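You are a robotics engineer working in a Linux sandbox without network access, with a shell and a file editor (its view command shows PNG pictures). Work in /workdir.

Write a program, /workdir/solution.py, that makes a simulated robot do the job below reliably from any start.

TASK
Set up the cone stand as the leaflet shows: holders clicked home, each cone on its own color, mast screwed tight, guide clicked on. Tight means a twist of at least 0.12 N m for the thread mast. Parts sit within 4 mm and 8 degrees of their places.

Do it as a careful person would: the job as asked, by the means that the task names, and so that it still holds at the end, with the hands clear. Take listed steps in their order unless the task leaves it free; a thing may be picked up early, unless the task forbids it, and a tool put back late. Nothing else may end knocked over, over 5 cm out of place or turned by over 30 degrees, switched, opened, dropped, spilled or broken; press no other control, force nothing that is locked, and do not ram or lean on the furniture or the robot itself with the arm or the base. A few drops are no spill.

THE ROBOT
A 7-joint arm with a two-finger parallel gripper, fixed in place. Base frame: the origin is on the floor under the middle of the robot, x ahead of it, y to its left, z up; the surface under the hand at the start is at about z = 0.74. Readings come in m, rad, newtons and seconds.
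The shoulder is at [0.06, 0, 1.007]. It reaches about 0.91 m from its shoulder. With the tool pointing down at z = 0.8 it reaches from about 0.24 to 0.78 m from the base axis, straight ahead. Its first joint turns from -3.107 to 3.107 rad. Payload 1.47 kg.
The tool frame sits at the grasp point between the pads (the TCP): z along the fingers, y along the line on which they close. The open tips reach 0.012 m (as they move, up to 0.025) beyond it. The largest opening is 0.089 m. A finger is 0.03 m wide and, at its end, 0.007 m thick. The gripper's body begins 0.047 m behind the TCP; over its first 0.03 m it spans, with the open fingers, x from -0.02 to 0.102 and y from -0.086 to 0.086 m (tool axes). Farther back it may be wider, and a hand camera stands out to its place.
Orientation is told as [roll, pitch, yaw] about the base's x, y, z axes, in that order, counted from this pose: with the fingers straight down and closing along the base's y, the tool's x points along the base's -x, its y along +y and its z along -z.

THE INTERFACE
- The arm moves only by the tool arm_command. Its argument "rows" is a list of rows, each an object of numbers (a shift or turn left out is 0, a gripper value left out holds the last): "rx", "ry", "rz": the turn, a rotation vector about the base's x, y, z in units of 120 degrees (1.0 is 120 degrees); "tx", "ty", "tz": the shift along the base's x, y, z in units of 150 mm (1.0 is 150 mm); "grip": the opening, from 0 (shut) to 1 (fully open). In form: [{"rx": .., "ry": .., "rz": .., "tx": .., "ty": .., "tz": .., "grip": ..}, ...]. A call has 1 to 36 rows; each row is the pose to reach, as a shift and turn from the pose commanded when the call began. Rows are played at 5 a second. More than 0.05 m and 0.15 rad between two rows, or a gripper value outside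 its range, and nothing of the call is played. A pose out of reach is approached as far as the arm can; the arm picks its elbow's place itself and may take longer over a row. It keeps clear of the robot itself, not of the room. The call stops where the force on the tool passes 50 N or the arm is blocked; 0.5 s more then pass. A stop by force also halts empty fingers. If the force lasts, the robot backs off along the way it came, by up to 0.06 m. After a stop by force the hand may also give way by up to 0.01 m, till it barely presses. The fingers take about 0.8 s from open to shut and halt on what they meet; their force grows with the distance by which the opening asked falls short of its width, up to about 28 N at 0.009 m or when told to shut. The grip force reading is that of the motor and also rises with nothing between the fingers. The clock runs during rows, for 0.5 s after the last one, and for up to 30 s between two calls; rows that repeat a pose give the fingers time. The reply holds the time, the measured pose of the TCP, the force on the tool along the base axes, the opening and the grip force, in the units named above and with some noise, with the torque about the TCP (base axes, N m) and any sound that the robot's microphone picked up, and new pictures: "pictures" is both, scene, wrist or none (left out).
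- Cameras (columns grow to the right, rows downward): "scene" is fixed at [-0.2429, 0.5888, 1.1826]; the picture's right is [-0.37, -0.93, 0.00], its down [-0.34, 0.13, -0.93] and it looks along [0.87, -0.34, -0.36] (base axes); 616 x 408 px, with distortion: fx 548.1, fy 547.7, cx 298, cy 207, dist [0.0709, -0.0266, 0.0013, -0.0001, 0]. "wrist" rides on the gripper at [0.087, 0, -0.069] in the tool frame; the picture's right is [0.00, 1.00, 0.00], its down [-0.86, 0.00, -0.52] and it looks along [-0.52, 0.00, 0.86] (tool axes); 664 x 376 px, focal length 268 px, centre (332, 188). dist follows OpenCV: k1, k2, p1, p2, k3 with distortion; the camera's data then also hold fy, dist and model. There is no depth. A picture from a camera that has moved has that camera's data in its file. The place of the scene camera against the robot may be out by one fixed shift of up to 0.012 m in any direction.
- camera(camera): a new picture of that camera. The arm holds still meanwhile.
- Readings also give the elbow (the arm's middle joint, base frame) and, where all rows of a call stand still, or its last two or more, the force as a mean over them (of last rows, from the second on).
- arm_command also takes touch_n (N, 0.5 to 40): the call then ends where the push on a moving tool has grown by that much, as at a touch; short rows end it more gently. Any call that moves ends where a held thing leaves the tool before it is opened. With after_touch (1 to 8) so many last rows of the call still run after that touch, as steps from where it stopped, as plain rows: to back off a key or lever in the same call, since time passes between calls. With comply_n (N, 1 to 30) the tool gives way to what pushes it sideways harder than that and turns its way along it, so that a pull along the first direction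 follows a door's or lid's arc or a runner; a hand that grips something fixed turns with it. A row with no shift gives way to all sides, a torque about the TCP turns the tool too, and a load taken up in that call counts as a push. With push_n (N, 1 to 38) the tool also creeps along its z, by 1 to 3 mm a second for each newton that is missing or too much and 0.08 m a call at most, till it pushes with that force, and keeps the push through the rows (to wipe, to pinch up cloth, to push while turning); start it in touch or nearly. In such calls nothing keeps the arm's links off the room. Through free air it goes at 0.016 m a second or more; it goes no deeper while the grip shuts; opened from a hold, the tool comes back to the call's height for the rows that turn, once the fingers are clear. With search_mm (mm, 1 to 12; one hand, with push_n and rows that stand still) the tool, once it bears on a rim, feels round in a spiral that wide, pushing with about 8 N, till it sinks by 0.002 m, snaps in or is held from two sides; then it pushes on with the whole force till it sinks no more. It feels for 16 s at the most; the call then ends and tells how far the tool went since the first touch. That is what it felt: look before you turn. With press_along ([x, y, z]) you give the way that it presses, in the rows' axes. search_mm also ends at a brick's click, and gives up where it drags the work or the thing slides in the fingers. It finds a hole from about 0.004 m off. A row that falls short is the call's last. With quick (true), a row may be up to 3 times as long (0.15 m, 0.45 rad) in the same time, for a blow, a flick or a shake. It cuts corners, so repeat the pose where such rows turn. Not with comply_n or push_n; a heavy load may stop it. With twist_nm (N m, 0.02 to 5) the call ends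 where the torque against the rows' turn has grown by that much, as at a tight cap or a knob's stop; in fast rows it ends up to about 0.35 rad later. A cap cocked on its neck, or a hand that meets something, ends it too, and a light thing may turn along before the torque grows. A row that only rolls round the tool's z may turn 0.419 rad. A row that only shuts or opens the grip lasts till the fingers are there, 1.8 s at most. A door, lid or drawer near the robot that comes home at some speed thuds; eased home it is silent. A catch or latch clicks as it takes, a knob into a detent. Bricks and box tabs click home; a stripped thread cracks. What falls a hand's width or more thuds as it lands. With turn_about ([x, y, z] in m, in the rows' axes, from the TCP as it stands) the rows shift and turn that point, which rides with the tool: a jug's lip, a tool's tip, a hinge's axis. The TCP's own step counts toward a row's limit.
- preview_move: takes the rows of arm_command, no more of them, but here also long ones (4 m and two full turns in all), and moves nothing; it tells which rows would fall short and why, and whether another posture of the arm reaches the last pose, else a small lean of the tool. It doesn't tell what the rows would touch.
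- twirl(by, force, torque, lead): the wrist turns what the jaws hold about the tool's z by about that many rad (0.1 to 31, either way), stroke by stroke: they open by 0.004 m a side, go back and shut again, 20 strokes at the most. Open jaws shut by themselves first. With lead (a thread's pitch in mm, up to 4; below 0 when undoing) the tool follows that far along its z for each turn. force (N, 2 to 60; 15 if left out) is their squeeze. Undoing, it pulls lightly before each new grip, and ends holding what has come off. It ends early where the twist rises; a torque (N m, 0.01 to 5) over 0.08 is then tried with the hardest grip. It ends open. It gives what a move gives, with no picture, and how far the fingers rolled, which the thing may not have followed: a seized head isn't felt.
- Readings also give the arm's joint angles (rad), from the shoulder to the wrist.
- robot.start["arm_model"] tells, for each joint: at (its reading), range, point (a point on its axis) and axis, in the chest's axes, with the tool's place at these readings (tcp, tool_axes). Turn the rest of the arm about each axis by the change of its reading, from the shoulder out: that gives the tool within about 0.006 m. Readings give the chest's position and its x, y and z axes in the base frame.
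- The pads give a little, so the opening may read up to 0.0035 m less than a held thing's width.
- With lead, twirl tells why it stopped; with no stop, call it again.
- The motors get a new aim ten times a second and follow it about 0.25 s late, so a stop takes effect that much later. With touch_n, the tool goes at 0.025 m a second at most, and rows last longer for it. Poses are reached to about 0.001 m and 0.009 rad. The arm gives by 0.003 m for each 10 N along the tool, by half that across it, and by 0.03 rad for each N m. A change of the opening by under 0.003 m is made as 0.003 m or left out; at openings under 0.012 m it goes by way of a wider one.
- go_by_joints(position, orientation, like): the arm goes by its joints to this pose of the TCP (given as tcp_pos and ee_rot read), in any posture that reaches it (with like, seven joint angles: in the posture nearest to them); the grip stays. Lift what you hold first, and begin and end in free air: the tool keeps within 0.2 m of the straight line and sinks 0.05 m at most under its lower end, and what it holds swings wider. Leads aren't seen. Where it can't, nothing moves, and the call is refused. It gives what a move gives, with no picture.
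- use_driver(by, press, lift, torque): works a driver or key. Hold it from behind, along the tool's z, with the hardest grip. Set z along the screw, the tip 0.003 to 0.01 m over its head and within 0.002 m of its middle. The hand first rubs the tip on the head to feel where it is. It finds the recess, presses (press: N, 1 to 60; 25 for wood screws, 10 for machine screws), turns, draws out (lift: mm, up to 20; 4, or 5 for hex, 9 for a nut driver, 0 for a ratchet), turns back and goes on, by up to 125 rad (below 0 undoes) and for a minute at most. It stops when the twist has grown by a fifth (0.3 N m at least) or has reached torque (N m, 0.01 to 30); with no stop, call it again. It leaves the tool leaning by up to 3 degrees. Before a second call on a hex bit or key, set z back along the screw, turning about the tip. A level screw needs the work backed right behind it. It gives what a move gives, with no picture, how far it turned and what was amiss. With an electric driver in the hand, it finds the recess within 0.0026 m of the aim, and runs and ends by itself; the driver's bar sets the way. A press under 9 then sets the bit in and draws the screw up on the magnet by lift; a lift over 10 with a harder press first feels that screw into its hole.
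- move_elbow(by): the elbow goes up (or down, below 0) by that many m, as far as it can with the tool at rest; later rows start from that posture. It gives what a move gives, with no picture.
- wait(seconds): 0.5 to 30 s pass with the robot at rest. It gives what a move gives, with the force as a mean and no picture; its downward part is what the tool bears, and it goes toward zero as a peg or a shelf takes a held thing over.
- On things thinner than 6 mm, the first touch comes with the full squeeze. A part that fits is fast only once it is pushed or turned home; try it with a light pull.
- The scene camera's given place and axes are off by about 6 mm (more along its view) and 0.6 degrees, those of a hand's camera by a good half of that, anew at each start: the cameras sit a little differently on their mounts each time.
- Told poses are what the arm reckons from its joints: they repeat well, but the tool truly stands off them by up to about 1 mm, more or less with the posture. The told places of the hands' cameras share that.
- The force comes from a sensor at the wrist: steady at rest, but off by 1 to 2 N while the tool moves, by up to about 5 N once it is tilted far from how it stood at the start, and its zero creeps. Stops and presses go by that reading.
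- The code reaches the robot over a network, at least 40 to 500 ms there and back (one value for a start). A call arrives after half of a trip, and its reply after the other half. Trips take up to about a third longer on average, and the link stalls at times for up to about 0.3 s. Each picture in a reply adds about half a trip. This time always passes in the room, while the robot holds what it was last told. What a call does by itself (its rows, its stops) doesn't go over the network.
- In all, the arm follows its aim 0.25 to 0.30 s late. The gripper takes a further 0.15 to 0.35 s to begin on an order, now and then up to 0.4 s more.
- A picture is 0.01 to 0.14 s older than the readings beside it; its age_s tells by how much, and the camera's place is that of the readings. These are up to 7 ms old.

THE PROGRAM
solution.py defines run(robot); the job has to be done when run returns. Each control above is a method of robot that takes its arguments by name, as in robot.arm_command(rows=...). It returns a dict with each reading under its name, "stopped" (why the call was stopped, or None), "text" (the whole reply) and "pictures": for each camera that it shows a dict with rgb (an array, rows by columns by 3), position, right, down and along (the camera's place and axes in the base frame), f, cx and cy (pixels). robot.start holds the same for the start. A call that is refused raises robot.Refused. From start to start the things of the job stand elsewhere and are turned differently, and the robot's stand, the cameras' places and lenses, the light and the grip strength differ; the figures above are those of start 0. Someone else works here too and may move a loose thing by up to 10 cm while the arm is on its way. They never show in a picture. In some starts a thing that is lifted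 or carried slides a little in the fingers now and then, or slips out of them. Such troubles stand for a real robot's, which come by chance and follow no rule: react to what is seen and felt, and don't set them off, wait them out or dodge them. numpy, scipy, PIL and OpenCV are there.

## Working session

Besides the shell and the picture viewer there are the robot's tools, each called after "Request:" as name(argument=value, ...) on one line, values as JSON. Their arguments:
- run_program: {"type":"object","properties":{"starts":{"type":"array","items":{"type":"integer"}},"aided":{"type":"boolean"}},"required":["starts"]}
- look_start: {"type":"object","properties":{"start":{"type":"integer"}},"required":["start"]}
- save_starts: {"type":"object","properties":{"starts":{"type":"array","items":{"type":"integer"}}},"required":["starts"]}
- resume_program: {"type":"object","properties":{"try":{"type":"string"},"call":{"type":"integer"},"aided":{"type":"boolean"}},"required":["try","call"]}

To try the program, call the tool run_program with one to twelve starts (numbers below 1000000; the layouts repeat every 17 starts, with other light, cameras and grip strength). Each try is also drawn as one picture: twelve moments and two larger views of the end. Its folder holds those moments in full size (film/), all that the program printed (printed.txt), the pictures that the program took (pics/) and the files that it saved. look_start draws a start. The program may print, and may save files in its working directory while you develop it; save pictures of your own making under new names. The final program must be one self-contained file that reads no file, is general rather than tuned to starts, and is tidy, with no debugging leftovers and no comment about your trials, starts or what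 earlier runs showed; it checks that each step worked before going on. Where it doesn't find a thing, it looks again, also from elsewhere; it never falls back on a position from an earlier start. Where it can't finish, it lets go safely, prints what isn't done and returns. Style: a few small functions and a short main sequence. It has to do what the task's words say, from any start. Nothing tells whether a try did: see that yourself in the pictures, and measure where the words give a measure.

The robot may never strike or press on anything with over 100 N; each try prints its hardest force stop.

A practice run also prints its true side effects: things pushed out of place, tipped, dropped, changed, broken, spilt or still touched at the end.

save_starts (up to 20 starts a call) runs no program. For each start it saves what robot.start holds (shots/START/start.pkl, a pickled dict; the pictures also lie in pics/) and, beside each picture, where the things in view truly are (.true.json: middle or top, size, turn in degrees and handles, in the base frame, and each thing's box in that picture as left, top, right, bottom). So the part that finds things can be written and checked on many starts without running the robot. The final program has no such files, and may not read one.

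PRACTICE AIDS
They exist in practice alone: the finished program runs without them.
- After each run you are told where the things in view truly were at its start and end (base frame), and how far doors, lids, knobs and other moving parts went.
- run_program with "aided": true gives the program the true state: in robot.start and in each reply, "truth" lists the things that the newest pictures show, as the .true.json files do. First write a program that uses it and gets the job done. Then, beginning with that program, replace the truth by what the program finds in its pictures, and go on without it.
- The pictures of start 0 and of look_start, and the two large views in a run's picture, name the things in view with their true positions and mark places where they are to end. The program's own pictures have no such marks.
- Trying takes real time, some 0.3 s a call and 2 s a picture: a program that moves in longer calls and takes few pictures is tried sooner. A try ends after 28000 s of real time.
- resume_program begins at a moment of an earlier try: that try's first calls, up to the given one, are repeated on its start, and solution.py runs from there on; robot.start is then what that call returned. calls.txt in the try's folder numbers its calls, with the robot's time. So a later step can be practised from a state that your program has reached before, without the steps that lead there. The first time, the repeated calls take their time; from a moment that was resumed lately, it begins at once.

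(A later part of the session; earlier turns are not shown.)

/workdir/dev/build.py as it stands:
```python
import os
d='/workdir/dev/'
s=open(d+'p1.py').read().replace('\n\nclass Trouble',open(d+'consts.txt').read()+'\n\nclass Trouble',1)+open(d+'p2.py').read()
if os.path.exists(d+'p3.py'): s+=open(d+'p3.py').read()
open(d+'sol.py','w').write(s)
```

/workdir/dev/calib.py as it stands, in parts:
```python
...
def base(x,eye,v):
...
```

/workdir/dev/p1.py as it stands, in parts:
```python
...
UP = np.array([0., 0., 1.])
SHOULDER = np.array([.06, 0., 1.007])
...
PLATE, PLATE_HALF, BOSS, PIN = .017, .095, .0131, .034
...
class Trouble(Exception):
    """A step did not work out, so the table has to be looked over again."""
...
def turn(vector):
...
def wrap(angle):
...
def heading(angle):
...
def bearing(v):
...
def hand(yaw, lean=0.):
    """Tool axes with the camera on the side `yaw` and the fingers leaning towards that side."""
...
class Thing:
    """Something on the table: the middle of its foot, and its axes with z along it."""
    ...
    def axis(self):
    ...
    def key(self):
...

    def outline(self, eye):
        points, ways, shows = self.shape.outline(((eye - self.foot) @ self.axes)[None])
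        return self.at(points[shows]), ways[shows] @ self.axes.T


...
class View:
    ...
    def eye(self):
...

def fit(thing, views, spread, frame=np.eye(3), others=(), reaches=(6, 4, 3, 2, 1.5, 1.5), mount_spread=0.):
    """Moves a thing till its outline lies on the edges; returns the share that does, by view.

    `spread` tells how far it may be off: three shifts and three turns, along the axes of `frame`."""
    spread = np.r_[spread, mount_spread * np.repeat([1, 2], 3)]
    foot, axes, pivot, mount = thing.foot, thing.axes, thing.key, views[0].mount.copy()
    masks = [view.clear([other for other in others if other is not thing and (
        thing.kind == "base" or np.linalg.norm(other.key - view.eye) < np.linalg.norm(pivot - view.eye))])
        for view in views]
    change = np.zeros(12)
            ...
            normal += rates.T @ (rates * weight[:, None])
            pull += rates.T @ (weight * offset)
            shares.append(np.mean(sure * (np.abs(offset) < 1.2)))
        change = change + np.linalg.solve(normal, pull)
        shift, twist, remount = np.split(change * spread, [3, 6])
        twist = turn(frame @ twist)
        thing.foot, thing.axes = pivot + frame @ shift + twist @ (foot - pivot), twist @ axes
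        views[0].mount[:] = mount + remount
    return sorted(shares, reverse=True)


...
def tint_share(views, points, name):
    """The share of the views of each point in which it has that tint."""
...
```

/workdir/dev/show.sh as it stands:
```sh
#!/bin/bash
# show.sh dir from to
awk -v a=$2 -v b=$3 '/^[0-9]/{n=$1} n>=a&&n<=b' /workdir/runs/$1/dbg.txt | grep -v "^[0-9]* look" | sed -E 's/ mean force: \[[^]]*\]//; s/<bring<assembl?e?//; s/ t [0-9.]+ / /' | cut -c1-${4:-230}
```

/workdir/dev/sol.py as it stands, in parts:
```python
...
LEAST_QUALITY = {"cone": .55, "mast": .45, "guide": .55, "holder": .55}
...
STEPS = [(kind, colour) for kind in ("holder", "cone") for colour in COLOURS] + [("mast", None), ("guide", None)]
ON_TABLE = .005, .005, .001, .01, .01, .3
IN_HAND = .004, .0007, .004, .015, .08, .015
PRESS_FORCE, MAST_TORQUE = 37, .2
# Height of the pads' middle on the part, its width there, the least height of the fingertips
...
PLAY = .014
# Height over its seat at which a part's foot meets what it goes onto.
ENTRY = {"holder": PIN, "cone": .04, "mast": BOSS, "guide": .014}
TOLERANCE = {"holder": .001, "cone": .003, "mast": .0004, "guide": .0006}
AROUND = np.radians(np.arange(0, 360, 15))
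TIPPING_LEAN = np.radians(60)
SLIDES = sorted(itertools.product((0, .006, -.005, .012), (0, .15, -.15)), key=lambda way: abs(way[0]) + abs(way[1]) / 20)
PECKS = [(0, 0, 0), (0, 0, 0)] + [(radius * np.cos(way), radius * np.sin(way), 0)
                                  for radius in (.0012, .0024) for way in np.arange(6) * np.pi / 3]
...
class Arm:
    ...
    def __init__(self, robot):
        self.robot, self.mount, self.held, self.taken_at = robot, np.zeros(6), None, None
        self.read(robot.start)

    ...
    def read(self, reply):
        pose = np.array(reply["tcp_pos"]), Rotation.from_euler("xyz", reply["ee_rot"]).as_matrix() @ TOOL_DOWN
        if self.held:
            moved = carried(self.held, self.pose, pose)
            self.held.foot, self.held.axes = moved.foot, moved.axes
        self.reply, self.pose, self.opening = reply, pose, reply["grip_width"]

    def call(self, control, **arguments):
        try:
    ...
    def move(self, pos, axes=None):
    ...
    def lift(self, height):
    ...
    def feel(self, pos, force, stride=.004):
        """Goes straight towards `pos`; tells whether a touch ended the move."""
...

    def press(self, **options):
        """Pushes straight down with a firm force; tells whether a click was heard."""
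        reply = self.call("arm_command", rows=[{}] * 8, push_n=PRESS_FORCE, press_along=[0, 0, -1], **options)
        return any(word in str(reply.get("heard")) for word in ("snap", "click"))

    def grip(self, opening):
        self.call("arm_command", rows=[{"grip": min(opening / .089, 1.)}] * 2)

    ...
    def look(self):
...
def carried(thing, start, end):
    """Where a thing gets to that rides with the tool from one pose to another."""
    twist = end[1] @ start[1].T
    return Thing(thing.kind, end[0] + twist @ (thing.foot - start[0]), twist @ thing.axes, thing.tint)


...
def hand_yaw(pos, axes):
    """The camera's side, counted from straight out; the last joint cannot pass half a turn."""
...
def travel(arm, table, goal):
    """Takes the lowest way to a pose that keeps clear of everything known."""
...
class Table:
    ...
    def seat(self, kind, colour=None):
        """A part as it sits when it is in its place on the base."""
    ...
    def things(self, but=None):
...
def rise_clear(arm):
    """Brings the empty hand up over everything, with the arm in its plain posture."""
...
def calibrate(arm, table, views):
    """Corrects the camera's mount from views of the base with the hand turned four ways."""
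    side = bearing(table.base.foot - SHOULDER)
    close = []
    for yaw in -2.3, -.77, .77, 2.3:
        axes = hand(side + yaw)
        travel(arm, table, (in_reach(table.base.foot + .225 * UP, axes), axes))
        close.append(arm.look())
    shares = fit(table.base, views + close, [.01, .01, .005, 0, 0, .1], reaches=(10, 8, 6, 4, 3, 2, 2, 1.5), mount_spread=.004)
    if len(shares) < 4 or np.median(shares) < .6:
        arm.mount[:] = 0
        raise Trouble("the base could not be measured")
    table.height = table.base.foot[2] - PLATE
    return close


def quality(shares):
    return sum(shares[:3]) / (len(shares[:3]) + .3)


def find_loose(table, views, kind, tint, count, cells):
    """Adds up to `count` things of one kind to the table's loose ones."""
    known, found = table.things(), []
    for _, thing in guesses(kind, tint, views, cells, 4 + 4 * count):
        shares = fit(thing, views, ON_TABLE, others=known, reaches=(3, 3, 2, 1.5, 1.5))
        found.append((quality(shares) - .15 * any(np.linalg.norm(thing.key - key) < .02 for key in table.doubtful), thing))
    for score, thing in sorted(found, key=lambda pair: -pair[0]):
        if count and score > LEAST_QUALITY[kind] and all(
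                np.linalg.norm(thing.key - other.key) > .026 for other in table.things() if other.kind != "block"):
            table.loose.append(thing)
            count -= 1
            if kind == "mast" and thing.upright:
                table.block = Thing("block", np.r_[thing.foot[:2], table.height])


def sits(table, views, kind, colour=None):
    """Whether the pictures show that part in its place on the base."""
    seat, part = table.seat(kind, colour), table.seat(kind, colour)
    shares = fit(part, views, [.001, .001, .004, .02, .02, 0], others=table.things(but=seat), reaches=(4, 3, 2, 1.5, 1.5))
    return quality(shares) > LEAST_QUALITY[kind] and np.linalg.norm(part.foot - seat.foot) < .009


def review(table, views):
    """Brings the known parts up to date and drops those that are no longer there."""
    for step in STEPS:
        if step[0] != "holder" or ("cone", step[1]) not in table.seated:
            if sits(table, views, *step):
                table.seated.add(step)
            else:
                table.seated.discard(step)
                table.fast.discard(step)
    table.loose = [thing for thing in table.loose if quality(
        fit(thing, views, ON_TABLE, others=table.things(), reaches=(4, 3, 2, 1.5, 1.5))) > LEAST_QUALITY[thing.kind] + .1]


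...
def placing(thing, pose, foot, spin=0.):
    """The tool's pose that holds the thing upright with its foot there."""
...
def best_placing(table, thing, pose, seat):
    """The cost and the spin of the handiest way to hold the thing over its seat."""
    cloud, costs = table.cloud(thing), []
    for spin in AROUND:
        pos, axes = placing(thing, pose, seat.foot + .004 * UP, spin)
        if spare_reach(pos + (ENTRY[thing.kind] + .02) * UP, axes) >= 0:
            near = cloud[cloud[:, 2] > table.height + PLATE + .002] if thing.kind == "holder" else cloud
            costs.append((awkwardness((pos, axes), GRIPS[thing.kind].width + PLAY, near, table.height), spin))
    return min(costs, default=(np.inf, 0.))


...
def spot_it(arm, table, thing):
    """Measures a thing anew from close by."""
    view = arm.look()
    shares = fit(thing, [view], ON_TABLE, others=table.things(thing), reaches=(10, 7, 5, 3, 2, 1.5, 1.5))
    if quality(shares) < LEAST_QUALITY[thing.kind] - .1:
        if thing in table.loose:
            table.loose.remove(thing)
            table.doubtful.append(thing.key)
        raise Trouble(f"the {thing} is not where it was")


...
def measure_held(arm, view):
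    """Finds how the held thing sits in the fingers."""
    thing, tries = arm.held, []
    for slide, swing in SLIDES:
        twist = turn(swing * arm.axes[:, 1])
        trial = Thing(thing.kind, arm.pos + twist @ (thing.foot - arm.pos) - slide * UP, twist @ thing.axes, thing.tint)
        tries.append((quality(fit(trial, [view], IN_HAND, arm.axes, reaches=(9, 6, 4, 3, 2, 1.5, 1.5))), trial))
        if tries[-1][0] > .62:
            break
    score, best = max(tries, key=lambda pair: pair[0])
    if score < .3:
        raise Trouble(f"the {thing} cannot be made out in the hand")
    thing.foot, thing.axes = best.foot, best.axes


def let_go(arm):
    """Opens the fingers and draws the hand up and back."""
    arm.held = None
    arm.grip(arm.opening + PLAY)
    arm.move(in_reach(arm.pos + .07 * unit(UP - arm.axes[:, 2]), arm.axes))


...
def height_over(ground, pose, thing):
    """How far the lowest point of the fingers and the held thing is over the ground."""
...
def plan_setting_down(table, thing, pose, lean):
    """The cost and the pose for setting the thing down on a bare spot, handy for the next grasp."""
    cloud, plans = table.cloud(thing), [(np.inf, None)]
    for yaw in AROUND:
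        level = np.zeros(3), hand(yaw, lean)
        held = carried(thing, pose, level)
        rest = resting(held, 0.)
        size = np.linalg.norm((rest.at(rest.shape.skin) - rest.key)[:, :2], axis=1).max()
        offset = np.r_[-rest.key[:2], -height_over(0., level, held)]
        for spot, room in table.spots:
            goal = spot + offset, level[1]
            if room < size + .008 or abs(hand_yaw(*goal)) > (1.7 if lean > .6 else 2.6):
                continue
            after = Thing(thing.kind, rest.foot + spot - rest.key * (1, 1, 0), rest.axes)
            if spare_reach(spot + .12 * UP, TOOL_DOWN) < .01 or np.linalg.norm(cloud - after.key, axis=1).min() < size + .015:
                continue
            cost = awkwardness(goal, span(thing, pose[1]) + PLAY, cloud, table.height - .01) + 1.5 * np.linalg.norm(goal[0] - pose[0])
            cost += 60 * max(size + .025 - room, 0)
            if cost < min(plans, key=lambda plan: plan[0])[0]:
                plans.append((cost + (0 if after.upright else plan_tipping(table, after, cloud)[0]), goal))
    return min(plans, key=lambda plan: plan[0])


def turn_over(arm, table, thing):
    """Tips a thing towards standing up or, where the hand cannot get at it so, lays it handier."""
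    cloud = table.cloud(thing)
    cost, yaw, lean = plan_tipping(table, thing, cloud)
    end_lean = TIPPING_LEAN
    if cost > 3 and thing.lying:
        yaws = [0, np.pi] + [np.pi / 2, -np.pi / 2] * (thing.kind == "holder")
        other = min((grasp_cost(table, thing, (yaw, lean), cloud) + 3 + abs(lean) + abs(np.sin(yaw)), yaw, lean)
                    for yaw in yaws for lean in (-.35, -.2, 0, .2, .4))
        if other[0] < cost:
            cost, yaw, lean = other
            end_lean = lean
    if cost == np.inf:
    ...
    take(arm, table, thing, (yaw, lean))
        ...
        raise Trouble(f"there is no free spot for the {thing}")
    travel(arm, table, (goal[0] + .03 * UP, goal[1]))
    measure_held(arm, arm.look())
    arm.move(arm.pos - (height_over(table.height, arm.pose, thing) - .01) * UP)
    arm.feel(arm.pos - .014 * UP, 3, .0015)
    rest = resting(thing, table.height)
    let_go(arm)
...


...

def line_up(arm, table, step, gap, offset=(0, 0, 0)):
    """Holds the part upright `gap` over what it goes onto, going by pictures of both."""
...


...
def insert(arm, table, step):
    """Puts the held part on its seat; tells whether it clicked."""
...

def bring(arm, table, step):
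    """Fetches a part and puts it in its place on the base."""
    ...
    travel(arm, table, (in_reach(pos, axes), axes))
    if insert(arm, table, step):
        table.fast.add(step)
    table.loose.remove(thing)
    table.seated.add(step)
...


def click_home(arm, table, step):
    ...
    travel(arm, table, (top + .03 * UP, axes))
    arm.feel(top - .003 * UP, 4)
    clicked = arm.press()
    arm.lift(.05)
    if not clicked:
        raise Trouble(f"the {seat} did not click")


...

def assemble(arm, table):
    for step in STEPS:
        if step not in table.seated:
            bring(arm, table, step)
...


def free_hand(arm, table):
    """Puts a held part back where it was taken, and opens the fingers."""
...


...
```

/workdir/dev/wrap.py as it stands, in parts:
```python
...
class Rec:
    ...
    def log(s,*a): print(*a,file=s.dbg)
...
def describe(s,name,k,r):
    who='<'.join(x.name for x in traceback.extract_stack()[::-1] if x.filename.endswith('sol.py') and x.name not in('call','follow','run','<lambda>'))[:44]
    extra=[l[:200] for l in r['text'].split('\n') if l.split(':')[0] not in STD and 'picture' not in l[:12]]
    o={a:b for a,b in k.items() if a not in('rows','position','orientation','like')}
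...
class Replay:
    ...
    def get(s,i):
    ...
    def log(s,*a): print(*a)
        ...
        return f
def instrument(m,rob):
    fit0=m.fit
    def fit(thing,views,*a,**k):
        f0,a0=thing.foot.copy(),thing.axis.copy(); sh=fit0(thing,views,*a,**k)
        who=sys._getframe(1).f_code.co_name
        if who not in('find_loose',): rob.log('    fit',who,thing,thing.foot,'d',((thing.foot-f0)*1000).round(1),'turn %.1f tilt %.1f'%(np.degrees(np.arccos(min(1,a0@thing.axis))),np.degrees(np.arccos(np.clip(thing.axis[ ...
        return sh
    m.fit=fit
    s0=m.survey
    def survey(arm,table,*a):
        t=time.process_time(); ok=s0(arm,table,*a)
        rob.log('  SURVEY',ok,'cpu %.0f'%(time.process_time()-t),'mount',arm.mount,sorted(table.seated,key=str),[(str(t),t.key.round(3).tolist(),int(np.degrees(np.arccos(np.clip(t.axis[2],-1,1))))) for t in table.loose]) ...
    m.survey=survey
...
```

```bash
cd /workdir; ls runs/014_start1; dev/show.sh 014_start1 50 135 260
```

```text
calls.txt
dbg.txt
film
film.png
log.pkl
pics
printed.txt
solution.py
51 travel<calibrate<survey 21  [0.5305, 0.2342, 0.9822] F [0.2, -0.1, 0.1] w 0.0 20.9 q357 [ 2.5  0.1 -2.4]
    fit calibrate base [0.5299 0.2328 0.7558] d [-0.1 -2.2 -1.2] turn 0.0 tilt 0.0 [1.   0.99 0.99 0.99]
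    fit survey base [0.5299 0.2328 0.7558] d [ 0. -0.  0.] turn 0.0 tilt 0.0 [1.   0.99 0.99 0.99]
    fit sits holder [0.5302 0.1589 0.7595] d [ 0.4 -0.3  3.7] turn 0.9 tilt 0.9 [0.15 0.15 0.13 0.12]
    fit sits holder [0.6052 0.2329 0.7588] d [1.8 0.2 3. ] turn 2.0 tilt 2.0 [0.22 0.14 0.12 0.11]
    fit sits holder [0.5307 0.308  0.7581] d [0.8 1.7 2.3] turn 3.2 tilt 3.2 [0.21 0.2  0.12 0.11]
    fit sits holder [0.4562 0.2322 0.758 ] d [-0.2 -0.6  2.2] turn 1.2 tilt 1.2 [0.3  0.2  0.13 0.12]
    fit sits blue cone [0.5301 0.1589 0.7554] d [ 0.2 -0.3 -0.4] turn 0.3 tilt 0.3 [0.12 0.1  0.1  0.08]
    fit sits red cone [0.6044 0.2337 0.7546] d [ 0.9  1.  -1.2] turn 0.6 tilt 0.6 [0.14 0.13 0.12 0.11]
    fit sits green cone [0.5306 0.3061 0.7556] d [ 0.6 -0.2 -0.2] turn 0.6 tilt 0.6 [0.15 0.12 0.11 0.1 ]
    fit sits yellow cone [0.4559 0.2326 0.7542] d [-0.5 -0.3 -1.6] turn 0.7 tilt 0.7 [0.13 0.1  0.1  0.09]
    fit sits mast [0.5301 0.2329 0.7576] d [0.2 0.1 1.3] turn 0.4 tilt 0.4 [0.32 0.29 0.29 0.28]
    fit sits guide [0.53   0.2326 0.9211] d [ 0.1 -0.1 -0.2] turn 0.9 tilt 0.9 [0.14 0.12 0.11 0.1 ]
  SURVEY None cpu 28 mount [-0.0024 -0.0007 -0.0032 -0.0057  0.0091  0.0014] [] [('blue cone', [0.348, 0.322, 0.774], 0), ('red cone', [0.419, 0.379, 0.774], 0), ('green cone', [0.626, 0.04, 0.773], 0), ('yellow cone', [0.368, 0.183, 0.774], 0), ('mast', [0.77
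53 move<lift<rise_clear<reach_for<take<turn_ove 9  [0.5303, 0.2344, 1.0801] F [0.3, -0.2, 0.2] w 0.0 20.8 q357 [ 2.5  0.1 -2.4]
54 jump<rise_clear<reach_for<take<turn_over<bri 0  [0.4894, 0.2143, 1.06] F [0.3, -0.5, -0.3] w 0.0 21.1 q357 [ 0.6  0.4 -0.3]
55 grip<reach_for<take<turn_over 2  [0.4895, 0.214, 1.06] F [0.2, -0.2, -0.5] w 0.0456 0.2 q357 [ 0.6  0.4 -0.3]
57 travel<reach_for<take<turn_over 27  [0.4394, 0.1114, 0.9638] F [0.6, -0.3, 0.3] w 0.0456 0.0 q357 [0.7 0.5 1. ]
58 travel<reach_for<take<turn_over 7  [0.4397, 0.1109, 0.8439] F [0.1, 0.0, 0.2] w 0.0456 0.0 q357 [0.7 0.4 1. ]
    fit spot_it holder [0.4309 0.1284 0.7573] d [ 0.4 -0.2  0.4] turn 0.8 tilt 100.0 [0.69]
60 move<reach_for<take<turn_over 4  [0.4398, 0.1107, 0.8286] F [0.6, -0.3, 0.3] w 0.0456 0.0 q357 [0.7 0.4 1. ]
61 feel<reach_for<take<turn_over 16 {'touch_n': 5} [0.4397, 0.1108, 0.7686] F [0.7, -0.5, 0.5] w 0.0456 0.1 q357 [0.7 0.2 1. ]
62 grip<take<turn_over 2  [0.4397, 0.1107, 0.7687] F [0.7, -0.5, 0.9] w 0.0328 27.9 q357 [0.7 0.2 1. ]
63 move<lift<take<turn_over 6  [0.4401, 0.1108, 0.8185] F [0.4, -0.3, 0.0] w 0.0328 28.1 q357 [0.8 0.4 1. ]
65 travel<turn_over 25  [0.5371, 0.0462, 0.7962] F [-0.1, -0.5, -0.4] w 0.0328 28.2 q357 [ 1.2 -3.1  1.9]
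    fit measure_held holder [0.5444 0.0479 0.7708] d [-0.3 -0.3 -3.8] turn 2.8 tilt 23.0 [0.64]
    fit measure_held holder [0.5443 0.0482 0.7785] d [-0.4 -0.1 -1.2] turn 0.6 tilt 19.7 [0.54]
    fit measure_held holder [0.5444 0.0479 0.7704] d [-0.3 -0.3  1.8] turn 3.1 tilt 23.3 [0.64]
    fit measure_held holder [0.5446 0.0481 0.7727] d [-3.1 -1.  -3.4] turn 8.9 tilt 20.6 [0.61]
    fit measure_held holder [0.5444 0.0479 0.7704] d [ 2.9  0.5 -3.3] turn 5.4 tilt 23.4 [0.64]
    fit measure_held holder [0.5455 0.0479 0.7653] d [ 0.9 -0.3  2.7] turn 4.4 tilt 15.9 [0.24]
    fit measure_held holder [0.5443 0.0482 0.777 ] d [-3.4 -0.9 -4.1] turn 8.6 tilt 20.2 [0.57]
    fit measure_held holder [0.543  0.0478 0.7776] d [ 1.5  0.4 -1.1] turn 1.7 tilt 30.5 [0.47]
    fit measure_held holder [0.5449 0.0483 0.7771] d [-2.8 -0.8  7. ] turn 2.6 tilt 14.2 [0.49]
    fit measure_held holder [0.5444 0.0479 0.7699] d [2.9 0.5 2.2] turn 5.0 tilt 23.8 [0.67]
    fit measure_held holder [0.5455 0.0483 0.772 ] d [-2.2 -0.7  7.9] turn 1.8 tilt 9.9 [0.3]
    fit measure_held holder [0.5443 0.0481 0.7655] d [2.8 0.6 3.7] turn 2.7 tilt 26.2 [0.6]
67 move<turn_over 3  [0.5375, 0.0456, 0.7816] F [-0.4, -0.1, -0.8] w 0.0328 28.0 q357 [ 1.2 -3.1  1.8]
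68 feel<turn_over 11 {'touch_n': 3} [0.5373, 0.046, 0.7677] F [-0.4, -0.7, -0.5] w 0.0328 28.4 q357 [ 1.1 -3.1  1.7]
69 grip<let_go<turn_over 2  [0.5373, 0.0461, 0.7678] F [-0.2, -0.8, -0.4] w 0.0468 0.1 q357 [ 1.1 -3.1  1.7]
70 move<let_go<turn_over 7  [0.5035, 0.0371, 0.8283] F [-0.2, -0.4, -0.2] w 0.0468 0.0 q357 [ 1.3 -2.9  1.6]
71 move<lift<rise_clear<reach_for<take<bring<as 19  [0.5034, 0.0373, 1.0799] F [-0.5, -0.5, -1.0] w 0.0468 0.0 q357 [ 2.3 -1.3  0.7]
72 jump<rise_clear<reach_for<take 0  [0.5384, 0.0404, 1.0601] F [0.2, -0.5, -0.3] w 0.0468 0.0 q357 [ 0.6  0.4 -0.3]
73 grip<reach_for<take 2  [0.5385, 0.0404, 1.0601] F [0.1, -0.5, -0.3] w 0.0468 0.0 q357 [ 0.6  0.4 -0.3]
75 travel<reach_for<take 21  [0.5427, 0.0474, 0.8413] F [0.3, -0.1, 0.3] w 0.0468 0.1 q357 [ 0.6 -0.2 -0.3]
    fit spot_it holder [0.5419 0.044  0.7383] d [-1.2 -3.4 -0.5] turn 0.5 tilt 0.5 [0.75]
77 move<reach_for<take 4  [0.542, 0.0445, 0.8261] F [0.5, 0.0, 0.3] w 0.0468 0.1 q357 [ 0.5 -0.2 -0.3]
78 feel<reach_for<take 16 {'touch_n': 5} [0.5416, 0.0439, 0.7665] F [0.4, -0.1, 0.5] w 0.0468 0.1 q357 [ 0.5 -0.4 -0.2]
79 grip<take 2  [0.5416, 0.0437, 0.7667] F [0.5, -0.1, 0.8] w 0.0323 28.0 q357 [ 0.5 -0.4 -0.2]
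80 move<lift<take 6  [0.5417, 0.0436, 0.8166] F [0.1, -0.1, 0.0] w 0.0323 28.1 q357 [ 0.6 -0.3 -0.3]
82 travel 12  [0.5299, 0.1589, 0.8429] F [0.5, 0.4, 0.2] w 0.0323 28.2 q357 [ 0.6 -0.2  0.2]
    fit measure_held holder [0.5296 0.1588 0.8131] d [-0.7 -0.1 -1.4] turn 2.7 tilt 2.5 [0.83]
    fit line_up base [0.5297 0.2329 0.7558] d [-0.2  0.2  0. ] turn 0.0 tilt 0.0 [0.95]
84 move<line_up<insert 4  [0.531, 0.1592, 0.8245] F [0.3, 0.0, 0.3] w 0.0323 28.4 q357 [ 0.6 -0.3  0.2]
    fit measure_held holder [0.5294 0.159  0.7946] d [ 0.1 -0.1 -0.1] turn 0.2 tilt 0.4 [0.79]
    fit measure_held holder [0.5344 0.1601 0.8014] d [5.1 1.  1.6] turn 1.0 tilt 1.0 [0.41]
    fit measure_held holder [0.5242 0.1574 0.7881] d [-5.1 -1.7 -0.6] turn 4.1 tilt 4.0 [0.44]
    fit measure_held holder [0.5294 0.159  0.7946] d [-4.2 -1.2 -0.3] turn 8.2 tilt 0.6 [0.79]
    fit measure_held holder [0.5294 0.159  0.7947] d [ 4.4  1.1 -0.6] turn 8.5 tilt 0.4 [0.79]
    fit measure_held holder [0.5267 0.1576 0.7802] d [-2.6 -1.5 -2.5] turn 3.1 tilt 3.2 [0.27]
    fit measure_held holder [0.5359 0.1607 0.7996] d [ 2.3  0.5 -0.3] turn 5.4 tilt 14.2 [0.35]
    fit measure_held holder [0.5348 0.1606 0.8035] d [9.8 2.6 3.1] turn 4.9 tilt 3.5 [0.44]
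    fit measure_held holder [0.5294 0.16   0.7898] d [-4.2 -0.3  0.9] turn 7.5 tilt 1.2 [0.35]
    fit measure_held holder [0.5247 0.1581 0.7905] d [-0.2  0.1  1.2] turn 0.6 tilt 9.0 [0.36]
    fit measure_held holder [0.531  0.1583 0.78  ] d [-2.6 -2.  -2.8] turn 1.2 tilt 9.9 [0.28]
    fit measure_held holder [0.5177 0.1546 0.7803] d [-7.3 -3.3 -3. ] turn 0.8 tilt 9.2 [0.49]
    fit line_up base [0.5297 0.2328 0.7558] d [ 0.  -0.1  0. ] turn 0.0 tilt 0.0 [0.96]
86 move<line_up<insert 3  [0.5309, 0.1593, 0.8246] F [0.2, -0.1, 0.4] w 0.0323 28.1 q357 [ 0.6 -0.3  0.2]
87 feel<lower<insert 22 {'touch_n': 4} [0.5303, 0.1593, 0.8066] F [0.0, -0.3, 0.6] w 0.0323 28.1 q357 [ 0.6 -0.3  0.3] stopped in row 12: the force on the tool changed by as much as was asked; the commanded pose now lies on the row's line, as far along as the 
88 press<insert 8 {'push_n': 37, 'press_along': [0, 0, -1]} [0.5314, 0.1597, 0.7817] F [-19.0, -5.1, 38.5] w 0.0319 28.3 q357 [ 0.6 -0.4  0.3] heard: snap
89 grip<let_go 2  [0.5316, 0.1598, 0.7817] F [0.2, -0.1, 0.3] w 0.0456 0.0 q357 [ 0.6 -0.4  0.3]
90 move<let_go 7  [0.5318, 0.1601, 0.834] F [0.5, 0.1, 0.2] w 0.0456 0.1 q357 [ 0.6 -0.2  0.2]
  PRINT Looking again: the arm did not arrive (None).
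91 grip<let_go<free_hand 2  [0.5319, 0.1602, 0.834] F [0.4, 0.2, 0.2] w 0.0596 0.1 q357 [ 0.6 -0.2  0.2]
92 move<let_go<free_hand 7  [0.5337, 0.1604, 0.9042] F [0.6, -0.2, 0.2] w 0.0596 0.1 q357 [ 0.6 -0.2  0.2]
93 move<lift<rise_clear<survey 14  [0.5337, 0.1597, 1.0804] F [0.4, -0.1, 0.1] w 0.0596 0.0 q357 [ 0.6 -0.1  0.1]
94 jump<rise_clear<survey 0  [0.5146, 0.1527, 1.0599] F [0.0, 0.1, -0.4] w 0.0596 0.1 q357 [ 0.6  0.4 -0.3]
95 grip<survey 2  [0.5144, 0.1531, 1.0599] F [0.4, -0.3, -0.7] w 0.0 19.5 q357 [ 0.6  0.4 -0.3]
97 travel<sight_base<survey 7  [0.5154, 0.154, 1.0598] F [0.3, -0.6, -0.8] w 0.0 19.3 q357 [ 0.6  0.4 -0.3]
100 travel<survey 12  [0.4044, 0.2398, 1.0601] F [0.5, -0.4, -0.1] w 0.0 19.1 q357 [ 0.6  0.4 -0.3]
103 travel<survey 14  [0.4171, 0.0392, 1.0598] F [0.0, -0.2, -0.2] w 0.0 19.4 q357 [ 0.3  0.3 -0.3]
106 travel<survey 14  [0.6, 0.0322, 1.0605] F [-0.1, -0.2, -0.2] w 0.0 19.4 q357 [ 0.5  0.1 -0.1]
109 travel<survey 14  [0.7367, 0.1798, 1.0603] F [-0.2, -0.4, 0.0] w 0.0 19.3 q357 [ 0.5 -0.3  0.2]
112 travel<survey 13  [0.6358, 0.3214, 1.0597] F [0.2, -0.2, -0.6] w 0.0 19.2 q357 [ 0.5 -0.6  0.5]
115 travel<survey 11  [0.6177, 0.3898, 1.0599] F [0.3, -0.5, -0.3] w 0.0 19.8 q357 [ 0.7 -0.4  0.2]
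118 travel<survey 11  [0.5604, 0.4301, 1.0603] F [0.3, -0.1, -0.2] w 0.0 19.3 q357 [ 0.6 -0.7  0.5]
121 travel<survey 13  [0.4622, 0.5728, 1.0598] F [0.3, -0.2, 0.1] w 0.0 19.4 q357 [ 0.8 -0.5  0.3]
124 travel<survey 14  [0.2756, 0.4946, 1.0603] F [0.7, -0.2, -0.5] w 0.0 19.9 q357 [ 1.   0.3 -0.2]
127 travel<survey 13  [0.2205, 0.3228, 1.0598] F [0.5, -0.2, -0.1] w 0.0 19.7 q357 [ 0.5  0.5 -0.4]
    fit survey base [0.5299 0.2328 0.7558] d [-0.1 -2.2  0. ] turn 0.0 tilt 0.0 [1.   0.99 0.98 0.98]
    fit sits holder [0.5302 0.1592 0.7561] d [ 0.3 -0.   0.3] turn 0.5 tilt 0.5 [0.98 0.98 0.98 0.98]
    fit sits holder [0.6044 0.2337 0.7615] d [0.9 0.9 5.7] turn 1.4 tilt 1.4 [0.18 0.18 0.17 0.16]
    fit sits holder [0.532  0.3072 0.7606] d [2.1 0.8 4.8] turn 2.7 tilt 2.7 [0.2  0.16 0.13 0.11]
    fit sits holder [0.4573 0.2342 0.76  ] d [0.9 1.4 4.2] turn 1.0 tilt 1.0 [0.33 0.09 0.07 0.05]
    fit sits blue cone [0.5299 0.1574 0.7571] d [-0.1 -1.8  1.3] turn 0.9 tilt 0.9 [0.17 0.16 0.14 0.09]
    fit sits red cone [0.6034 0.2334 0.7565] d [-0.1  0.6  0.7] turn 0.7 tilt 0.7 [0.09 0.09 0.08 0.08]
    fit sits green cone [0.5296 0.3061 0.7547] d [-0.3 -0.2 -1.1] turn 0.3 tilt 0.3 [0.15 0.12 0.11 0.1 ]
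    fit sits yellow cone [0.4548 0.2332 0.7547] d [-1.6  0.4 -1.1] turn 1.7 tilt 1.7 [0.14 0.14 0.1  0.09]
    fit sits mast [0.5301 0.2327 0.7579] d [ 0.2 -0.1  1.6] turn 0.4 tilt 0.4 [0.28 0.21 0.19 0.18]
    fit sits guide [0.5295 0.2321 0.9225] d [-0.4 -0.7  1.2] turn 0.8 tilt 0.8 [0.14 0.09 0.08 0.06]
    fit review blue cone [0.3482 0.3211 0.7383] d [ 0.9 -0.6 -0.3] turn 0.7 tilt 0.2 [1.   0.99 0.91 0.9 ]
    fit review red cone [0.4191 0.3789 0.7383] d [ 0.1 -0.4 -0.2] turn 0.1 tilt 0.1 [1.   0.96 0.94 0.91]
    fit review green cone [0.626  0.0402 0.7384] d [0.1 0.  0.1] turn 0.1 tilt 0.2 [1.   0.97 0.94 0.93]
    fit review yellow cone [0.3679 0.1825 0.7387] d [ 0.3 -0.1 -0.6] turn 0.0 tilt 0.2 [0.98 0.95 0.92 0.92]
    fit review mast [0.7695 0.0527 0.7442] d [ 0.2 -0.1 -0.2] turn 0.0 tilt 0.1 [0.78 0.75 0.75 0.69]
    fit review guide [0.7505 0.2085 0.7369] d [ 0.6  0.  -0.3] turn 0.6 tilt 0.2 [0.83 0.81 0.8  0.8 ]
    fit review holder [0.4292 0.5333 0.7563] d [-0.1  0.4 -1.1] turn 0.4 tilt 99.1 [0.94 0.93 0.92 0.87]
    fit review holder [0.5762 0.4586 0.7568] d [-0.1 -0.2 -0.6] turn 0.2 tilt 99.5 [0.92 0.88 0.85 0.84]
    fit review holder [0.637  0.3221 0.7564] d [-0.2  0.1 -0.6] turn 0.4 tilt 99.4 [0.93 0.89 0.86 0.85]
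  SURVEY None cpu 2 mount [-0.0024 -0.0007 -0.0032 -0.0057  0.0091  0.0014] [('holder', 'blue')] [('blue cone', [0.348, 0.321, 0.773], 0), ('red cone', [0.419, 0.379, 0.773], 0), ('green cone', [0.626, 0.04, 0.773], 0), ('yellow cone', [0.368, 0.182, 0.774], 0
129 grip<reach_for<take<turn_over 2  [0.2205, 0.3228, 1.0597] F [0.6, -0.1, -0.1] w 0.0464 0.0 q357 [ 0.5  0.5 -0.4]
131 travel<reach_for<take<turn_over 27  [0.4096, 0.5292, 1.0601] F [-0.1, -0.4, -0.3] w 0.0464 0.0 q357 [ 0.7 -0.6 -2. ]
132 travel<reach_for<take<turn_over 12  [0.4102, 0.5283, 0.8434] F [-0.2, -0.1, -0.2] w 0.0464 0.0 q357 [ 0.6 -0.9 -1.8]
    fit spot_it holder [0.4281 0.5321 0.7571] d [-1.1 -1.2  0.7] turn 0.5 tilt 99.4 [0.77]
134 move<reach_for<take<turn_over 3  [0.4085, 0.5283, 0.8287] F [0.4, -0.2, -0.3] w 0.0464 0.1 q357 [ 0.6 -0.9 -1.7]
135 feel<reach_for<take<turn_over 16 {'touch_n': 5} [0.4086, 0.5278, 0.7691] F [-0.1, -0.3, -0.2] w 0.0464 0.0 q357 [ 0.5 -1.  -1.6]
```

```bash
cd /workdir; python3 - <<'E'
import sys; sys.path.insert(0,'dev')
import wrap
r=wrap.Replay('runs/014_start1')
for i in (87,88,89,90):
    print(i,r.L[i][0]); x=r.get(i); print(x['text']); print(list(x.keys())); print()
E
cat runs/014_start1/calls.txt | sed -n 80,92p
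```

```text
87 arm_command
time: 196.3
tcp_pos: [0.5303, 0.1593, 0.8066]
ee_rot: [-0.003, -0.044, -2.876]
ft_force: [0.0, -0.3, 0.6]
moment: [0.01, 0.1, 0.0]
grip_width: 0.0323
finger_force: 28.1
joint angles: [-0.237, 0.414, 0.588, 2.073, -0.311, 0.787, 0.279]
elbow: [0.22, -0.0091, 1.2581]
joints allow a turn about the tool's z of: [2.967, -3.84]
chest position: [-0.0, -0.0001, 1.007]
chest axes: [[1.0, 0.0, 0.0], [0.0, 1.0, 0.0], [0.0, 0.0, 1.0]]
stopped in row 12: the force on the tool changed by as much as was asked; the commanded pose now lies on the row's line, as far along as the tool got
['stopped', 'text', 'time', 'tcp_pos', 'ee_rot', 'ft_force', 'moment', 'grip_width', 'finger_force', 'joint angles', 'elbow', "joints allow a turn about the tool's z of", 'chest position', 'chest axes', 'stopped in row 12', 'pictures']

88 arm_command
time: 198.6
tcp_pos: [0.5314, 0.1597, 0.7817]
ee_rot: [-0.002, -0.03, -2.874]
ft_force: [-19.0, -5.1, 38.5]
mean force: [-9.52, -4.02, 19.01]
moment: [-0.35, 0.06, 0.06]
grip_width: 0.0319
finger_force: 28.3
joint angles: [-0.209, 0.466, 0.552, 2.084, -0.361, 0.717, 0.311]
elbow: [0.233, -0.009, 1.2489]
joints allow a turn about the tool's z of: [3.665, -3.84]
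chest position: [-0.0009, -0.0004, 1.0069]
chest axes: [[1.0, 0.0, 0.0011], [0.0, 1.0, 0.0003], [-0.0011, -0.0003, 1.0]]
heard: snap
['stopped', 'text', 'time', 'tcp_pos', 'ee_rot', 'ft_force', 'mean force', 'moment', 'grip_width', 'finger_force', 'joint angles', 'elbow', "joints allow a turn about the tool's z of", 'chest position', 'chest axes', 'heard', 'pictures']

89 arm_command
time: 201.1
tcp_pos: [0.5316, 0.1598, 0.7817]
ee_rot: [0.0, -0.03, -2.874]
ft_force: [0.2, -0.1, 0.3]
mean force: [0.12, -0.09, 0.32]
moment: [0.02, 0.02, 0.01]
grip_width: 0.0456
finger_force: 0.0
joint angles: [-0.206, 0.461, 0.55, 2.087, -0.36, 0.717, 0.311]
elbow: [0.2321, -0.0079, 1.2488]
joints allow a turn about the tool's z of: [3.665, -3.84]
chest position: [0.0001, -0.0001, 1.007]
chest axes: [[1.0, 0.0, 0.0], [0.0, 1.0, 0.0], [0.0, 0.0, 1.0]]
['stopped', 'text', 'time', 'tcp_pos', 'ee_rot', 'ft_force', 'mean force', 'moment', 'grip_width', 'finger_force', 'joint angles', 'elbow', "joints allow a turn about the tool's z of", 'chest position', 'chest axes', 'pictures']

90 arm_command
time: 203.2
tcp_pos: [0.5318, 0.1601, 0.834]
ee_rot: [-0.011, -0.047, -2.875]
ft_force: [0.5, 0.1, 0.2]
mean force: [0.34, 0.05, 0.43]
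moment: [-0.03, 0.07, 0.01]
grip_width: 0.0456
finger_force: 0.1
joint angles: [-0.25, 0.36, 0.606, 2.051, -0.25, 0.852, 0.234]
elbow: [0.2071, -0.007, 1.266]
joints allow a turn about the tool's z of: [2.967, -3.84]
chest position: [0.0001, -0.0001, 1.007]
chest axes: [[1.0, 0.0, 0.0], [0.0, 1.0, 0.0], [0.0, 0.0, 1.0]]
['stopped', 'text', 'time', 'tcp_pos', 'ee_rot', 'ft_force', 'mean force', 'moment', 'grip_width', 'finger_force', 'joint angles', 'elbow', "joints allow a turn about the tool's z of", 'chest position', 'chest axes', 'pictures']

80 185.0 s arm_command
81 185.2 s preview_move
82 188.3 s arm_command
83 189.2 s arm_command
84 190.8 s arm_command
85 191.8 s arm_command
86 193.3 s arm_command
87 196.3 s arm_command
88 198.6 s arm_command
89 201.1 s arm_command
90 203.2 s arm_command
91 205.0 s arm_command
92 207.1 s arm_command
```

```bash
cd /workdir; cp solution.py dev/wrapper_solution.py; cat > solution.py <<'E'
import numpy as np
def show(tag,r): print(tag,r['time'],r['tcp_pos'],r['ft_force'],r['grip_width'],r.get('heard'),r['stopped'])
def run(robot):
    show('start',robot.start)
    for f in (8,14,20,26,34):
        r=robot.arm_command(rows=[{'tz':-(k+1)*.0012/.15} for k in range(34)],touch_n=f); show(f'touch{f}',r)
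    r=robot.arm_command(rows=[{'grip':.046/.089}]*2); show('open',r)
    r=robot.arm_command(rows=[{'tz':(k+1)*.014/.15} for k in range(5)]+[{'tz':.07/.15}]*2); show('up',r)
E
```

```text
(no output)
```

Request:
resume_program(try="014_start1", call=86)

```text
start 1: the program ran to its end; ended at 216 s after 7 calls; force stops 0; side effects: none; picture: runs/015_start1/film.png
truly, at the start (base frame, m): cone stand base middle [0.53, 0.233, 0.765], turned -45.0 degrees; yellow serger cone middle [0.368, 0.183, 0.787], turned -171.0 degrees; green serger cone middle [0.626, 0.041, 0.787], turned 143.0 degrees; red serger cone middle [0.419, 0.379, 0.787], turned -50.0 degrees; blue serger cone middle [0.349, 0.322, 0.787], turned -151.0 degrees; thread mast middle [0.77, 0.054, 0.835], turned -160.0 degrees; thread guide middle [0.751, 0.209, 0.754], turned -142.0 degrees; cone holder middle [0.653, 0.335, 0.755], turned 39.0 degrees; cone holder middle [0.57, 0.478, 0.755], turned 107.0 degrees; cone holder middle [0.41, 0.529, 0.755], turned -168.0 degrees; cone holder middle [0.44, 0.112, 0.755], turned -63.0 degrees; leaflet middle [0.772, 0.492, 0.873], turned -49.0 degrees
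truly, at the end (base frame, m): cone stand base middle [0.53, 0.233, 0.765], turned -45.0 degrees; yellow serger cone middle [0.368, 0.183, 0.787], turned -171.0 degrees; green serger cone middle [0.626, 0.041, 0.787], turned 143.0 degrees; red serger cone middle [0.419, 0.379, 0.787], turned -50.0 degrees; blue serger cone middle [0.349, 0.322, 0.787], turned -151.0 degrees; thread mast middle [0.77, 0.054, 0.835], turned -160.0 degrees; thread guide middle [0.751, 0.209, 0.754], turned -142.0 degrees; cone holder middle [0.653, 0.335, 0.755], turned 39.0 degrees; cone holder middle [0.57, 0.478, 0.755], turned 107.0 degrees; cone holder middle [0.41, 0.529, 0.755], turned -168.0 degrees; cone holder middle [0.53, 0.16, 0.777], turned -180.0 degrees; mast block middle [0.77, 0.054, 0.76], turned -70.0 degrees; leaflet middle [0.772, 0.492, 0.873], turned -49.0 degrees
start 193.3 [0.5307, 0.1593, 0.8244] [0.2, -0.1, 0.4] 0.0323 None None
touch8 196.5 [0.531, 0.1597, 0.8156] [0.5, 0.0, -0.2] 0.0323 None stopped in row 13: the force on the tool changed by as much as was asked; the commanded pose now lies on the row's line, as far along as the tool got
touch14 201.4 [0.5305, 0.1595, 0.7971] [-0.5, -0.7, 1.1] 0.0323 None stopped in row 21: the force on the tool changed by as much as was asked; the commanded pose now lies on the row's line, as far along as the tool got
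touch20 206.2 [0.5312, 0.1597, 0.7824] [-0.1, -0.2, 0.4] 0.0319 snap stopped in row 21: the force on the tool changed by as much as was asked; the commanded pose now lies on the row's line, as far along as the tool got
touch26 209.1 [0.5312, 0.1598, 0.7823] [-0.1, -0.2, 0.5] 0.0319 None stopped in row 11: the force on the tool changed by as much as was asked; the commanded pose now lies on the row's line, as far along as the tool got
touch34 212.2 [0.531, 0.1598, 0.7822] [-1.3, -0.8, 1.6] 0.0315 None stopped in row 12: the force on the tool changed by as much as was asked; the commanded pose now lies on the row's line, as far along as the tool got
open 213.9 [0.5309, 0.1596, 0.7811] [0.8, -0.3, 0.0] 0.0456 None None
up 216.1 [0.5309, 0.1598, 0.8516] [0.6, 0.0, 0.0] 0.0456 None None
```

```bash
cd /workdir/dev; python3 - <<'E'
import re
def sub(f,a,b,n=1):
    s=open(f).read(); assert a in s,(f,a); open(f,'w').write(s.replace(a,b) if n==0 else s.replace(a,b,n))
# fit returns a quality
sub('p1.py','"""Moves a thing till its outline lies on the edges; returns the share that does, by view.','"""Moves a thing till its outline lies on the edges; returns the share that does in the best views.')
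sub('p1.py','    return sorted(shares, reverse=True)\n','''    best = sorted(shares)[-3:]
    return sum(best) / max(len(best) + .3 * (len(views) > 1), 1)


def refit(thing, view, trials, spread, **options):
    """Fits a thing to one view from several first guesses and keeps the best fit."""
    scores = [fit(trial, [view], spread, reaches=(9, 6, 4, 3, 2, 1.5, 1.5), **options) for trial in trials]
    best = trials[np.argmax(np.array(scores) - .002 * np.arange(len(scores)))]
    thing.foot, thing.axes = best.foot, best.axes
    return max(scores)
''')
sub('p1.py','''    def outline(self, eye):
        points, ways, shows = self.shape''','''    def moved(self, shift, twist=np.eye(3), pivot=0.):
        return Thing(self.kind, pivot + shift + twist @ (self.foot - pivot), twist @ self.axes, self.tint)

    def outline(self, eye):
        points, ways, shows = self.shape''')
sub('p2.py','''    twist = end[1] @ start[1].T
    return Thing(thing.kind, end[0] + twist @ (thing.foot - start[0]), twist @ thing.axes, thing.tint)''','''    return thing.moved(end[0] - start[0], end[1] @ start[1].T, start[0])''')
sub('p2.py','''    shares = fit(table.base, views + close, [.01, .01, .005, 0, 0, .1], reaches=(10, 8, 6, 4, 3, 2, 2, 1.5), mount_spread=.004)
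    if len(shares) < 4 or np.median(shares) < .6:
''','''    fit(table.base, views + close, [.01, .01, .005, 0, 0, .1], reaches=(10, 8, 6, 4, 3, 2, 2, 1.5), mount_spread=.004)
    if min(fit(table.base, [view], np.zeros(6), reaches=[2]) for view in close) < .5:
''')
sub('p2.py','''def quality(shares):
    return sum(shares[:3]) / (len(shares[:3]) + .3)


''','')
sub('p2.py','''        shares = fit(thing, views, ON_TABLE, others=known, reaches=(3, 3, 2, 1.5, 1.5))
        found.append((quality(shares) - .15''','''        score = fit(thing, views, ON_TABLE, others=known, reaches=(3, 3, 2, 1.5, 1.5))
        found.append((score - .15''')
sub('p2.py','''    shares = fit(part, views, [.001, .001, .004, .02, .02, 0], others=table.things(but=seat), reaches=(4, 3, 2, 1.5, 1.5))
    return quality(shares) > LEAST_QUALITY[kind] and np.linalg.norm(part.foot - seat.foot) < .009''','''    score = fit(part, views, [.001, .001, .004, .02, .02, 0], others=table.things(but=seat))
    coloured = kind != "cone" or tint_share(views, part.foot + .07 * UP, colour) > .3
    return coloured and score > LEAST_QUALITY[kind] and np.linalg.norm(part.foot - seat.foot) < .009''')
sub('p2.py','''    for step in STEPS:
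        if step[0] != "holder"''','''    for step in reversed(STEPS):
        if step[0] != "holder"''')
sub('p2.py','''    table.loose = [thing for thing in table.loose if quality(
        fit(thing, views, ON_TABLE, others=table.things(), reaches=(4, 3, 2, 1.5, 1.5))) > LEAST_QUALITY[thing.kind] + .1]''','''    table.loose = [thing for thing in table.loose
                   if fit(thing, views, ON_TABLE, others=table.things()) > LEAST_QUALITY[thing.kind] + .1]''')
sub('p1.py','reaches=(6, 4, 3, 2, 1.5, 1.5), mount_spread','reaches=(5, 4, 3, 2, 1.5, 1.5), mount_spread')
sub('p2.py','''        self.robot, self.mount, self.held, self.taken_at = robot, np.zeros(6), None, None
''','''        self.robot, self.mount = robot, np.zeros(6)
        self.held, self.taken_at, self.clicked = None, None, False
''')
sub('p2.py','''        self.reply, self.pose, self.opening = reply, pose, reply["grip_width"]
''','''        self.reply, self.pose, self.opening = reply, pose, reply["grip_width"]
        self.clicked |= any(word in str(reply.get("heard")) for word in ("snap", "click"))
''')
s=open('p2.py').read()
a=s.index('    def press(self'); b=s.index('    def grip(self')
s=s[:a]+'''    def press(self, depth):
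        """Pushes something down by that depth, harder each time, until it clicks."""
        goal = self.pos - (depth + .018) * UP
        for force in PRESS_FORCES:
            if not self.clicked:
                self.feel(goal, force, .0012)

'''+s[b:]
open('p2.py','w').write(s)
sub('consts.txt','PRESS_FORCE, MAST_TORQUE = 37, .2','PRESS_FORCES, MAST_TORQUE = (26, 39), .2')
s=open('consts.txt').read()
a=s.index('# Height over its seat'); b=s.index('AROUND =')
s=s[:a]+'''# Heights over its seat at which a part meets what it goes onto and at which it is surely on,
# how well it has to be lined up, and the force with which it is lowered.
Joint = collections.namedtuple("Joint", "entry caught tolerance force")
JOINTS = {"holder": Joint(PIN, PIN - .004, .0007, 12), "cone": Joint(.04, .004, .002, 5),
          "mast": Joint(BOSS, BOSS - .005, .0004, 3), "guide": Joint(.014, .01, .0005, 6)}
'''+s[b:]
s=s.replace('SLIDES =','NUDGES = .006 * np.array([(0, 0, 0), (1, 0, 0), (-1, 0, 0), (0, 1, 0), (0, -1, 0)])\nSLIDES =')
open('consts.txt','w').write(s)

s=open('p3.py').read()
s=s.replace('ENTRY[thing.kind]','JOINTS[thing.kind].entry')
s=s.replace('''    view = arm.look()
    shares = fit(thing, [view], ON_TABLE, others=table.things(thing), reaches=(10, 7, 5, 3, 2, 1.5, 1.5))
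    if quality(shares) < LEAST_QUALITY[thing.kind] - .1:
''','''    trials = [thing.moved(nudge) for nudge in NUDGES]
    if refit(thing, arm.look(), trials, ON_TABLE, others=table.things(thing)) < LEAST_QUALITY[thing.kind] - .08:
''')
a=s.index('    thing, tries = arm.held, []'); b=s.index('def let_go')
s=s[:a]+'''    trials = [arm.held.moved(-slide * UP, turn(swing * arm.axes[:, 1]), arm.pos) for slide, swing in SLIDES]
    if refit(arm.held, view, trials, IN_HAND, frame=arm.axes) < .35:
        raise Trouble(f"the {arm.held} cannot be made out in the hand")


'''+s[b:]
s=s.replace('''    travel(arm, table, (goal[0] + .03 * UP, goal[1]))
    measure_held(arm, arm.look())
    arm.move(arm.pos - (height_over(table.height, arm.pose, thing) - .01) * UP)
    arm.feel(arm.pos - .014 * UP, 3, .0015)
''','''    travel(arm, table, (goal[0] + .03 * UP, goal[1]))
    arm.feel(goal[0] - .008 * UP, 3, .0015)
''')
s=s.replace('''            cost += 60 * max(size + .025 - room, 0)
''','''            cost += 60 * max(size + .025 - room, 0) + (lean > .6) * max(.9 - abs(hand_yaw(*goal)), 0)
''')
a=s.index('def line_up'); b=s.index('def bring')
s=s[:a]+'''def line_up(arm, table, step, offset):
    """Holds the part upright just over what it goes onto, going by pictures of both."""
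    joint = JOINTS[step[0]]
    for _ in range(5):
        view = arm.look()
        measure_held(arm, view)
        trials = [table.base.moved(0.)]
        if refit(table.base, view, trials, [.003, .003, 0, 0, 0, .03], others=table.things()) < .5:
            raise Trouble("the base is not where it was")
        foot = table.seat(*step).foot + (joint.entry + .005) * UP + offset
        miss, plumb = foot - arm.held.foot, arm.held.axis[2] > np.cos(.025)
        if plumb and np.linalg.norm(miss[:2]) < joint.tolerance and abs(miss[2]) < .004:
            return
        arm.move(*((arm.pos + miss,) if plumb else placing(arm.held, arm.pose, foot)))


def insert(arm, table, step):
    """Lowers the held part onto its seat, trying round about if it lands on a rim."""
    joint = JOINTS[step[0]]
    for offset in PECKS:
        line_up(arm, table, step, offset)
        level = table.seat(*step).foot[2]
        arm.feel(arm.pos + (level - .005 - arm.held.foot[2]) * UP, joint.force, .0015)
        if arm.held.foot[2] - level < joint.caught:
            return
        arm.lift(level + joint.entry + .006 - arm.held.foot[2])
    raise Trouble(f"the {arm.held} did not go on")


'''+s[b:]
s=s.replace('''    if insert(arm, table, step):
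        table.fast.add(step)
''','''    arm.clicked = False
    insert(arm, table, step)
    if thing.kind in ("holder", "guide"):
        arm.press(thing.foot[2] - seat.foot[2])
        if arm.clicked:
            table.fast.add(step)
''')
s=s.replace('''    arm.feel(top - .003 * UP, 4)
    clicked = arm.press()
    arm.lift(.05)
    if not clicked:
        raise Trouble(f"the {seat} did not click")
''','''    arm.clicked = False
    arm.press(.03)
    arm.lift(.06)
    if not sits(table, [arm.look()], *step):
        raise Trouble(f"the {seat} did not go home")
''')
s=s.replace('''def free_hand''','''def inspect(arm, table):
    """Looks at the finished stand from three sides."""
    rise_clear(arm)
    side, views = bearing(table.base.foot - SHOULDER), []
    for yaw in -1.2, 0, 1.2:
        axes = hand(side + yaw, .9)
        travel(arm, table, (table.base.foot + .27 * UP - .17 * heading(side + yaw), axes))
        views.append(arm.look())
    review(table, views)
    if len(table.seated) < len(STEPS):
        raise Trouble("not every part shows in its place")


def free_hand''')
s=s.replace('''            assemble(arm, table)
            rise_clear''','''            assemble(arm, table)
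            inspect(arm, table)
            rise_clear''')
open('p3.py','w').write(s)

s=open('wrap.py').read()
a=s.index('def instrument'); b=s.index('    s0=m.survey')
s=s[:a]+'''def instrument(m,rob):
    def logged(name):
        f=getattr(m,name)
        def g(thing,views,*a,**k):
            f0,a0=thing.foot.copy(),thing.axis.copy(); q=f(thing,views,*a,**k)
            who=sys._getframe(1).f_code.co_name; who2=sys._getframe(2).f_code.co_name
            if who not in('find_loose','refit','<listcomp>','<genexpr>','review') and not(who2=='review' and q<.4): rob.log('    fit',who,thing,thing.foot,'d',((thing.foot-f0)*1000).round(1),'turn %.1f tilt %.1f q %.2f'%(np.degrees(np.arccos(min(1,a0@thing.axis))),np.degrees(np.arccos(np.clip(thing.axis[2],-1,1))),q))
            return q
        setattr(m,name,g)
    logged('fit'); logged('refit')
'''+s[b:]
s=s.replace("[(str(t),t.key.round(3).tolist(),int(np.degrees(np.arccos(np.clip(t.axis[2],-1,1))))) for t in table.loose])","'leaflet',None if table.leaflet is None else table.leaflet.mean((0,1)),'spots',len(table.spots)); [rob.log('     ',t,t.key.round(3),int(np.degrees(np.arccos(np.clip(t.axis[2],-1,1))))) for t in table.loose]")
s=s.replace("extra=[l[:200] for l","extra=[l[:200].replace('the force on the tool changed by as much as was asked; the commanded pose now lies on the row\\'s line, as far along as the tool got','TOUCH') for l")
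open('wrap.py','w').write(s)
E
sed -n 1,60p wrap.py | grep -n "SURVEY"; python3 build.py; python3 -c "import sol"; cp wrapper_solution.py ../solution.py; echo 3 > maxtrouble; grep -n "quality\|ENTRY\|TOLERANCE" sol.py
```

```text
(no output)
```

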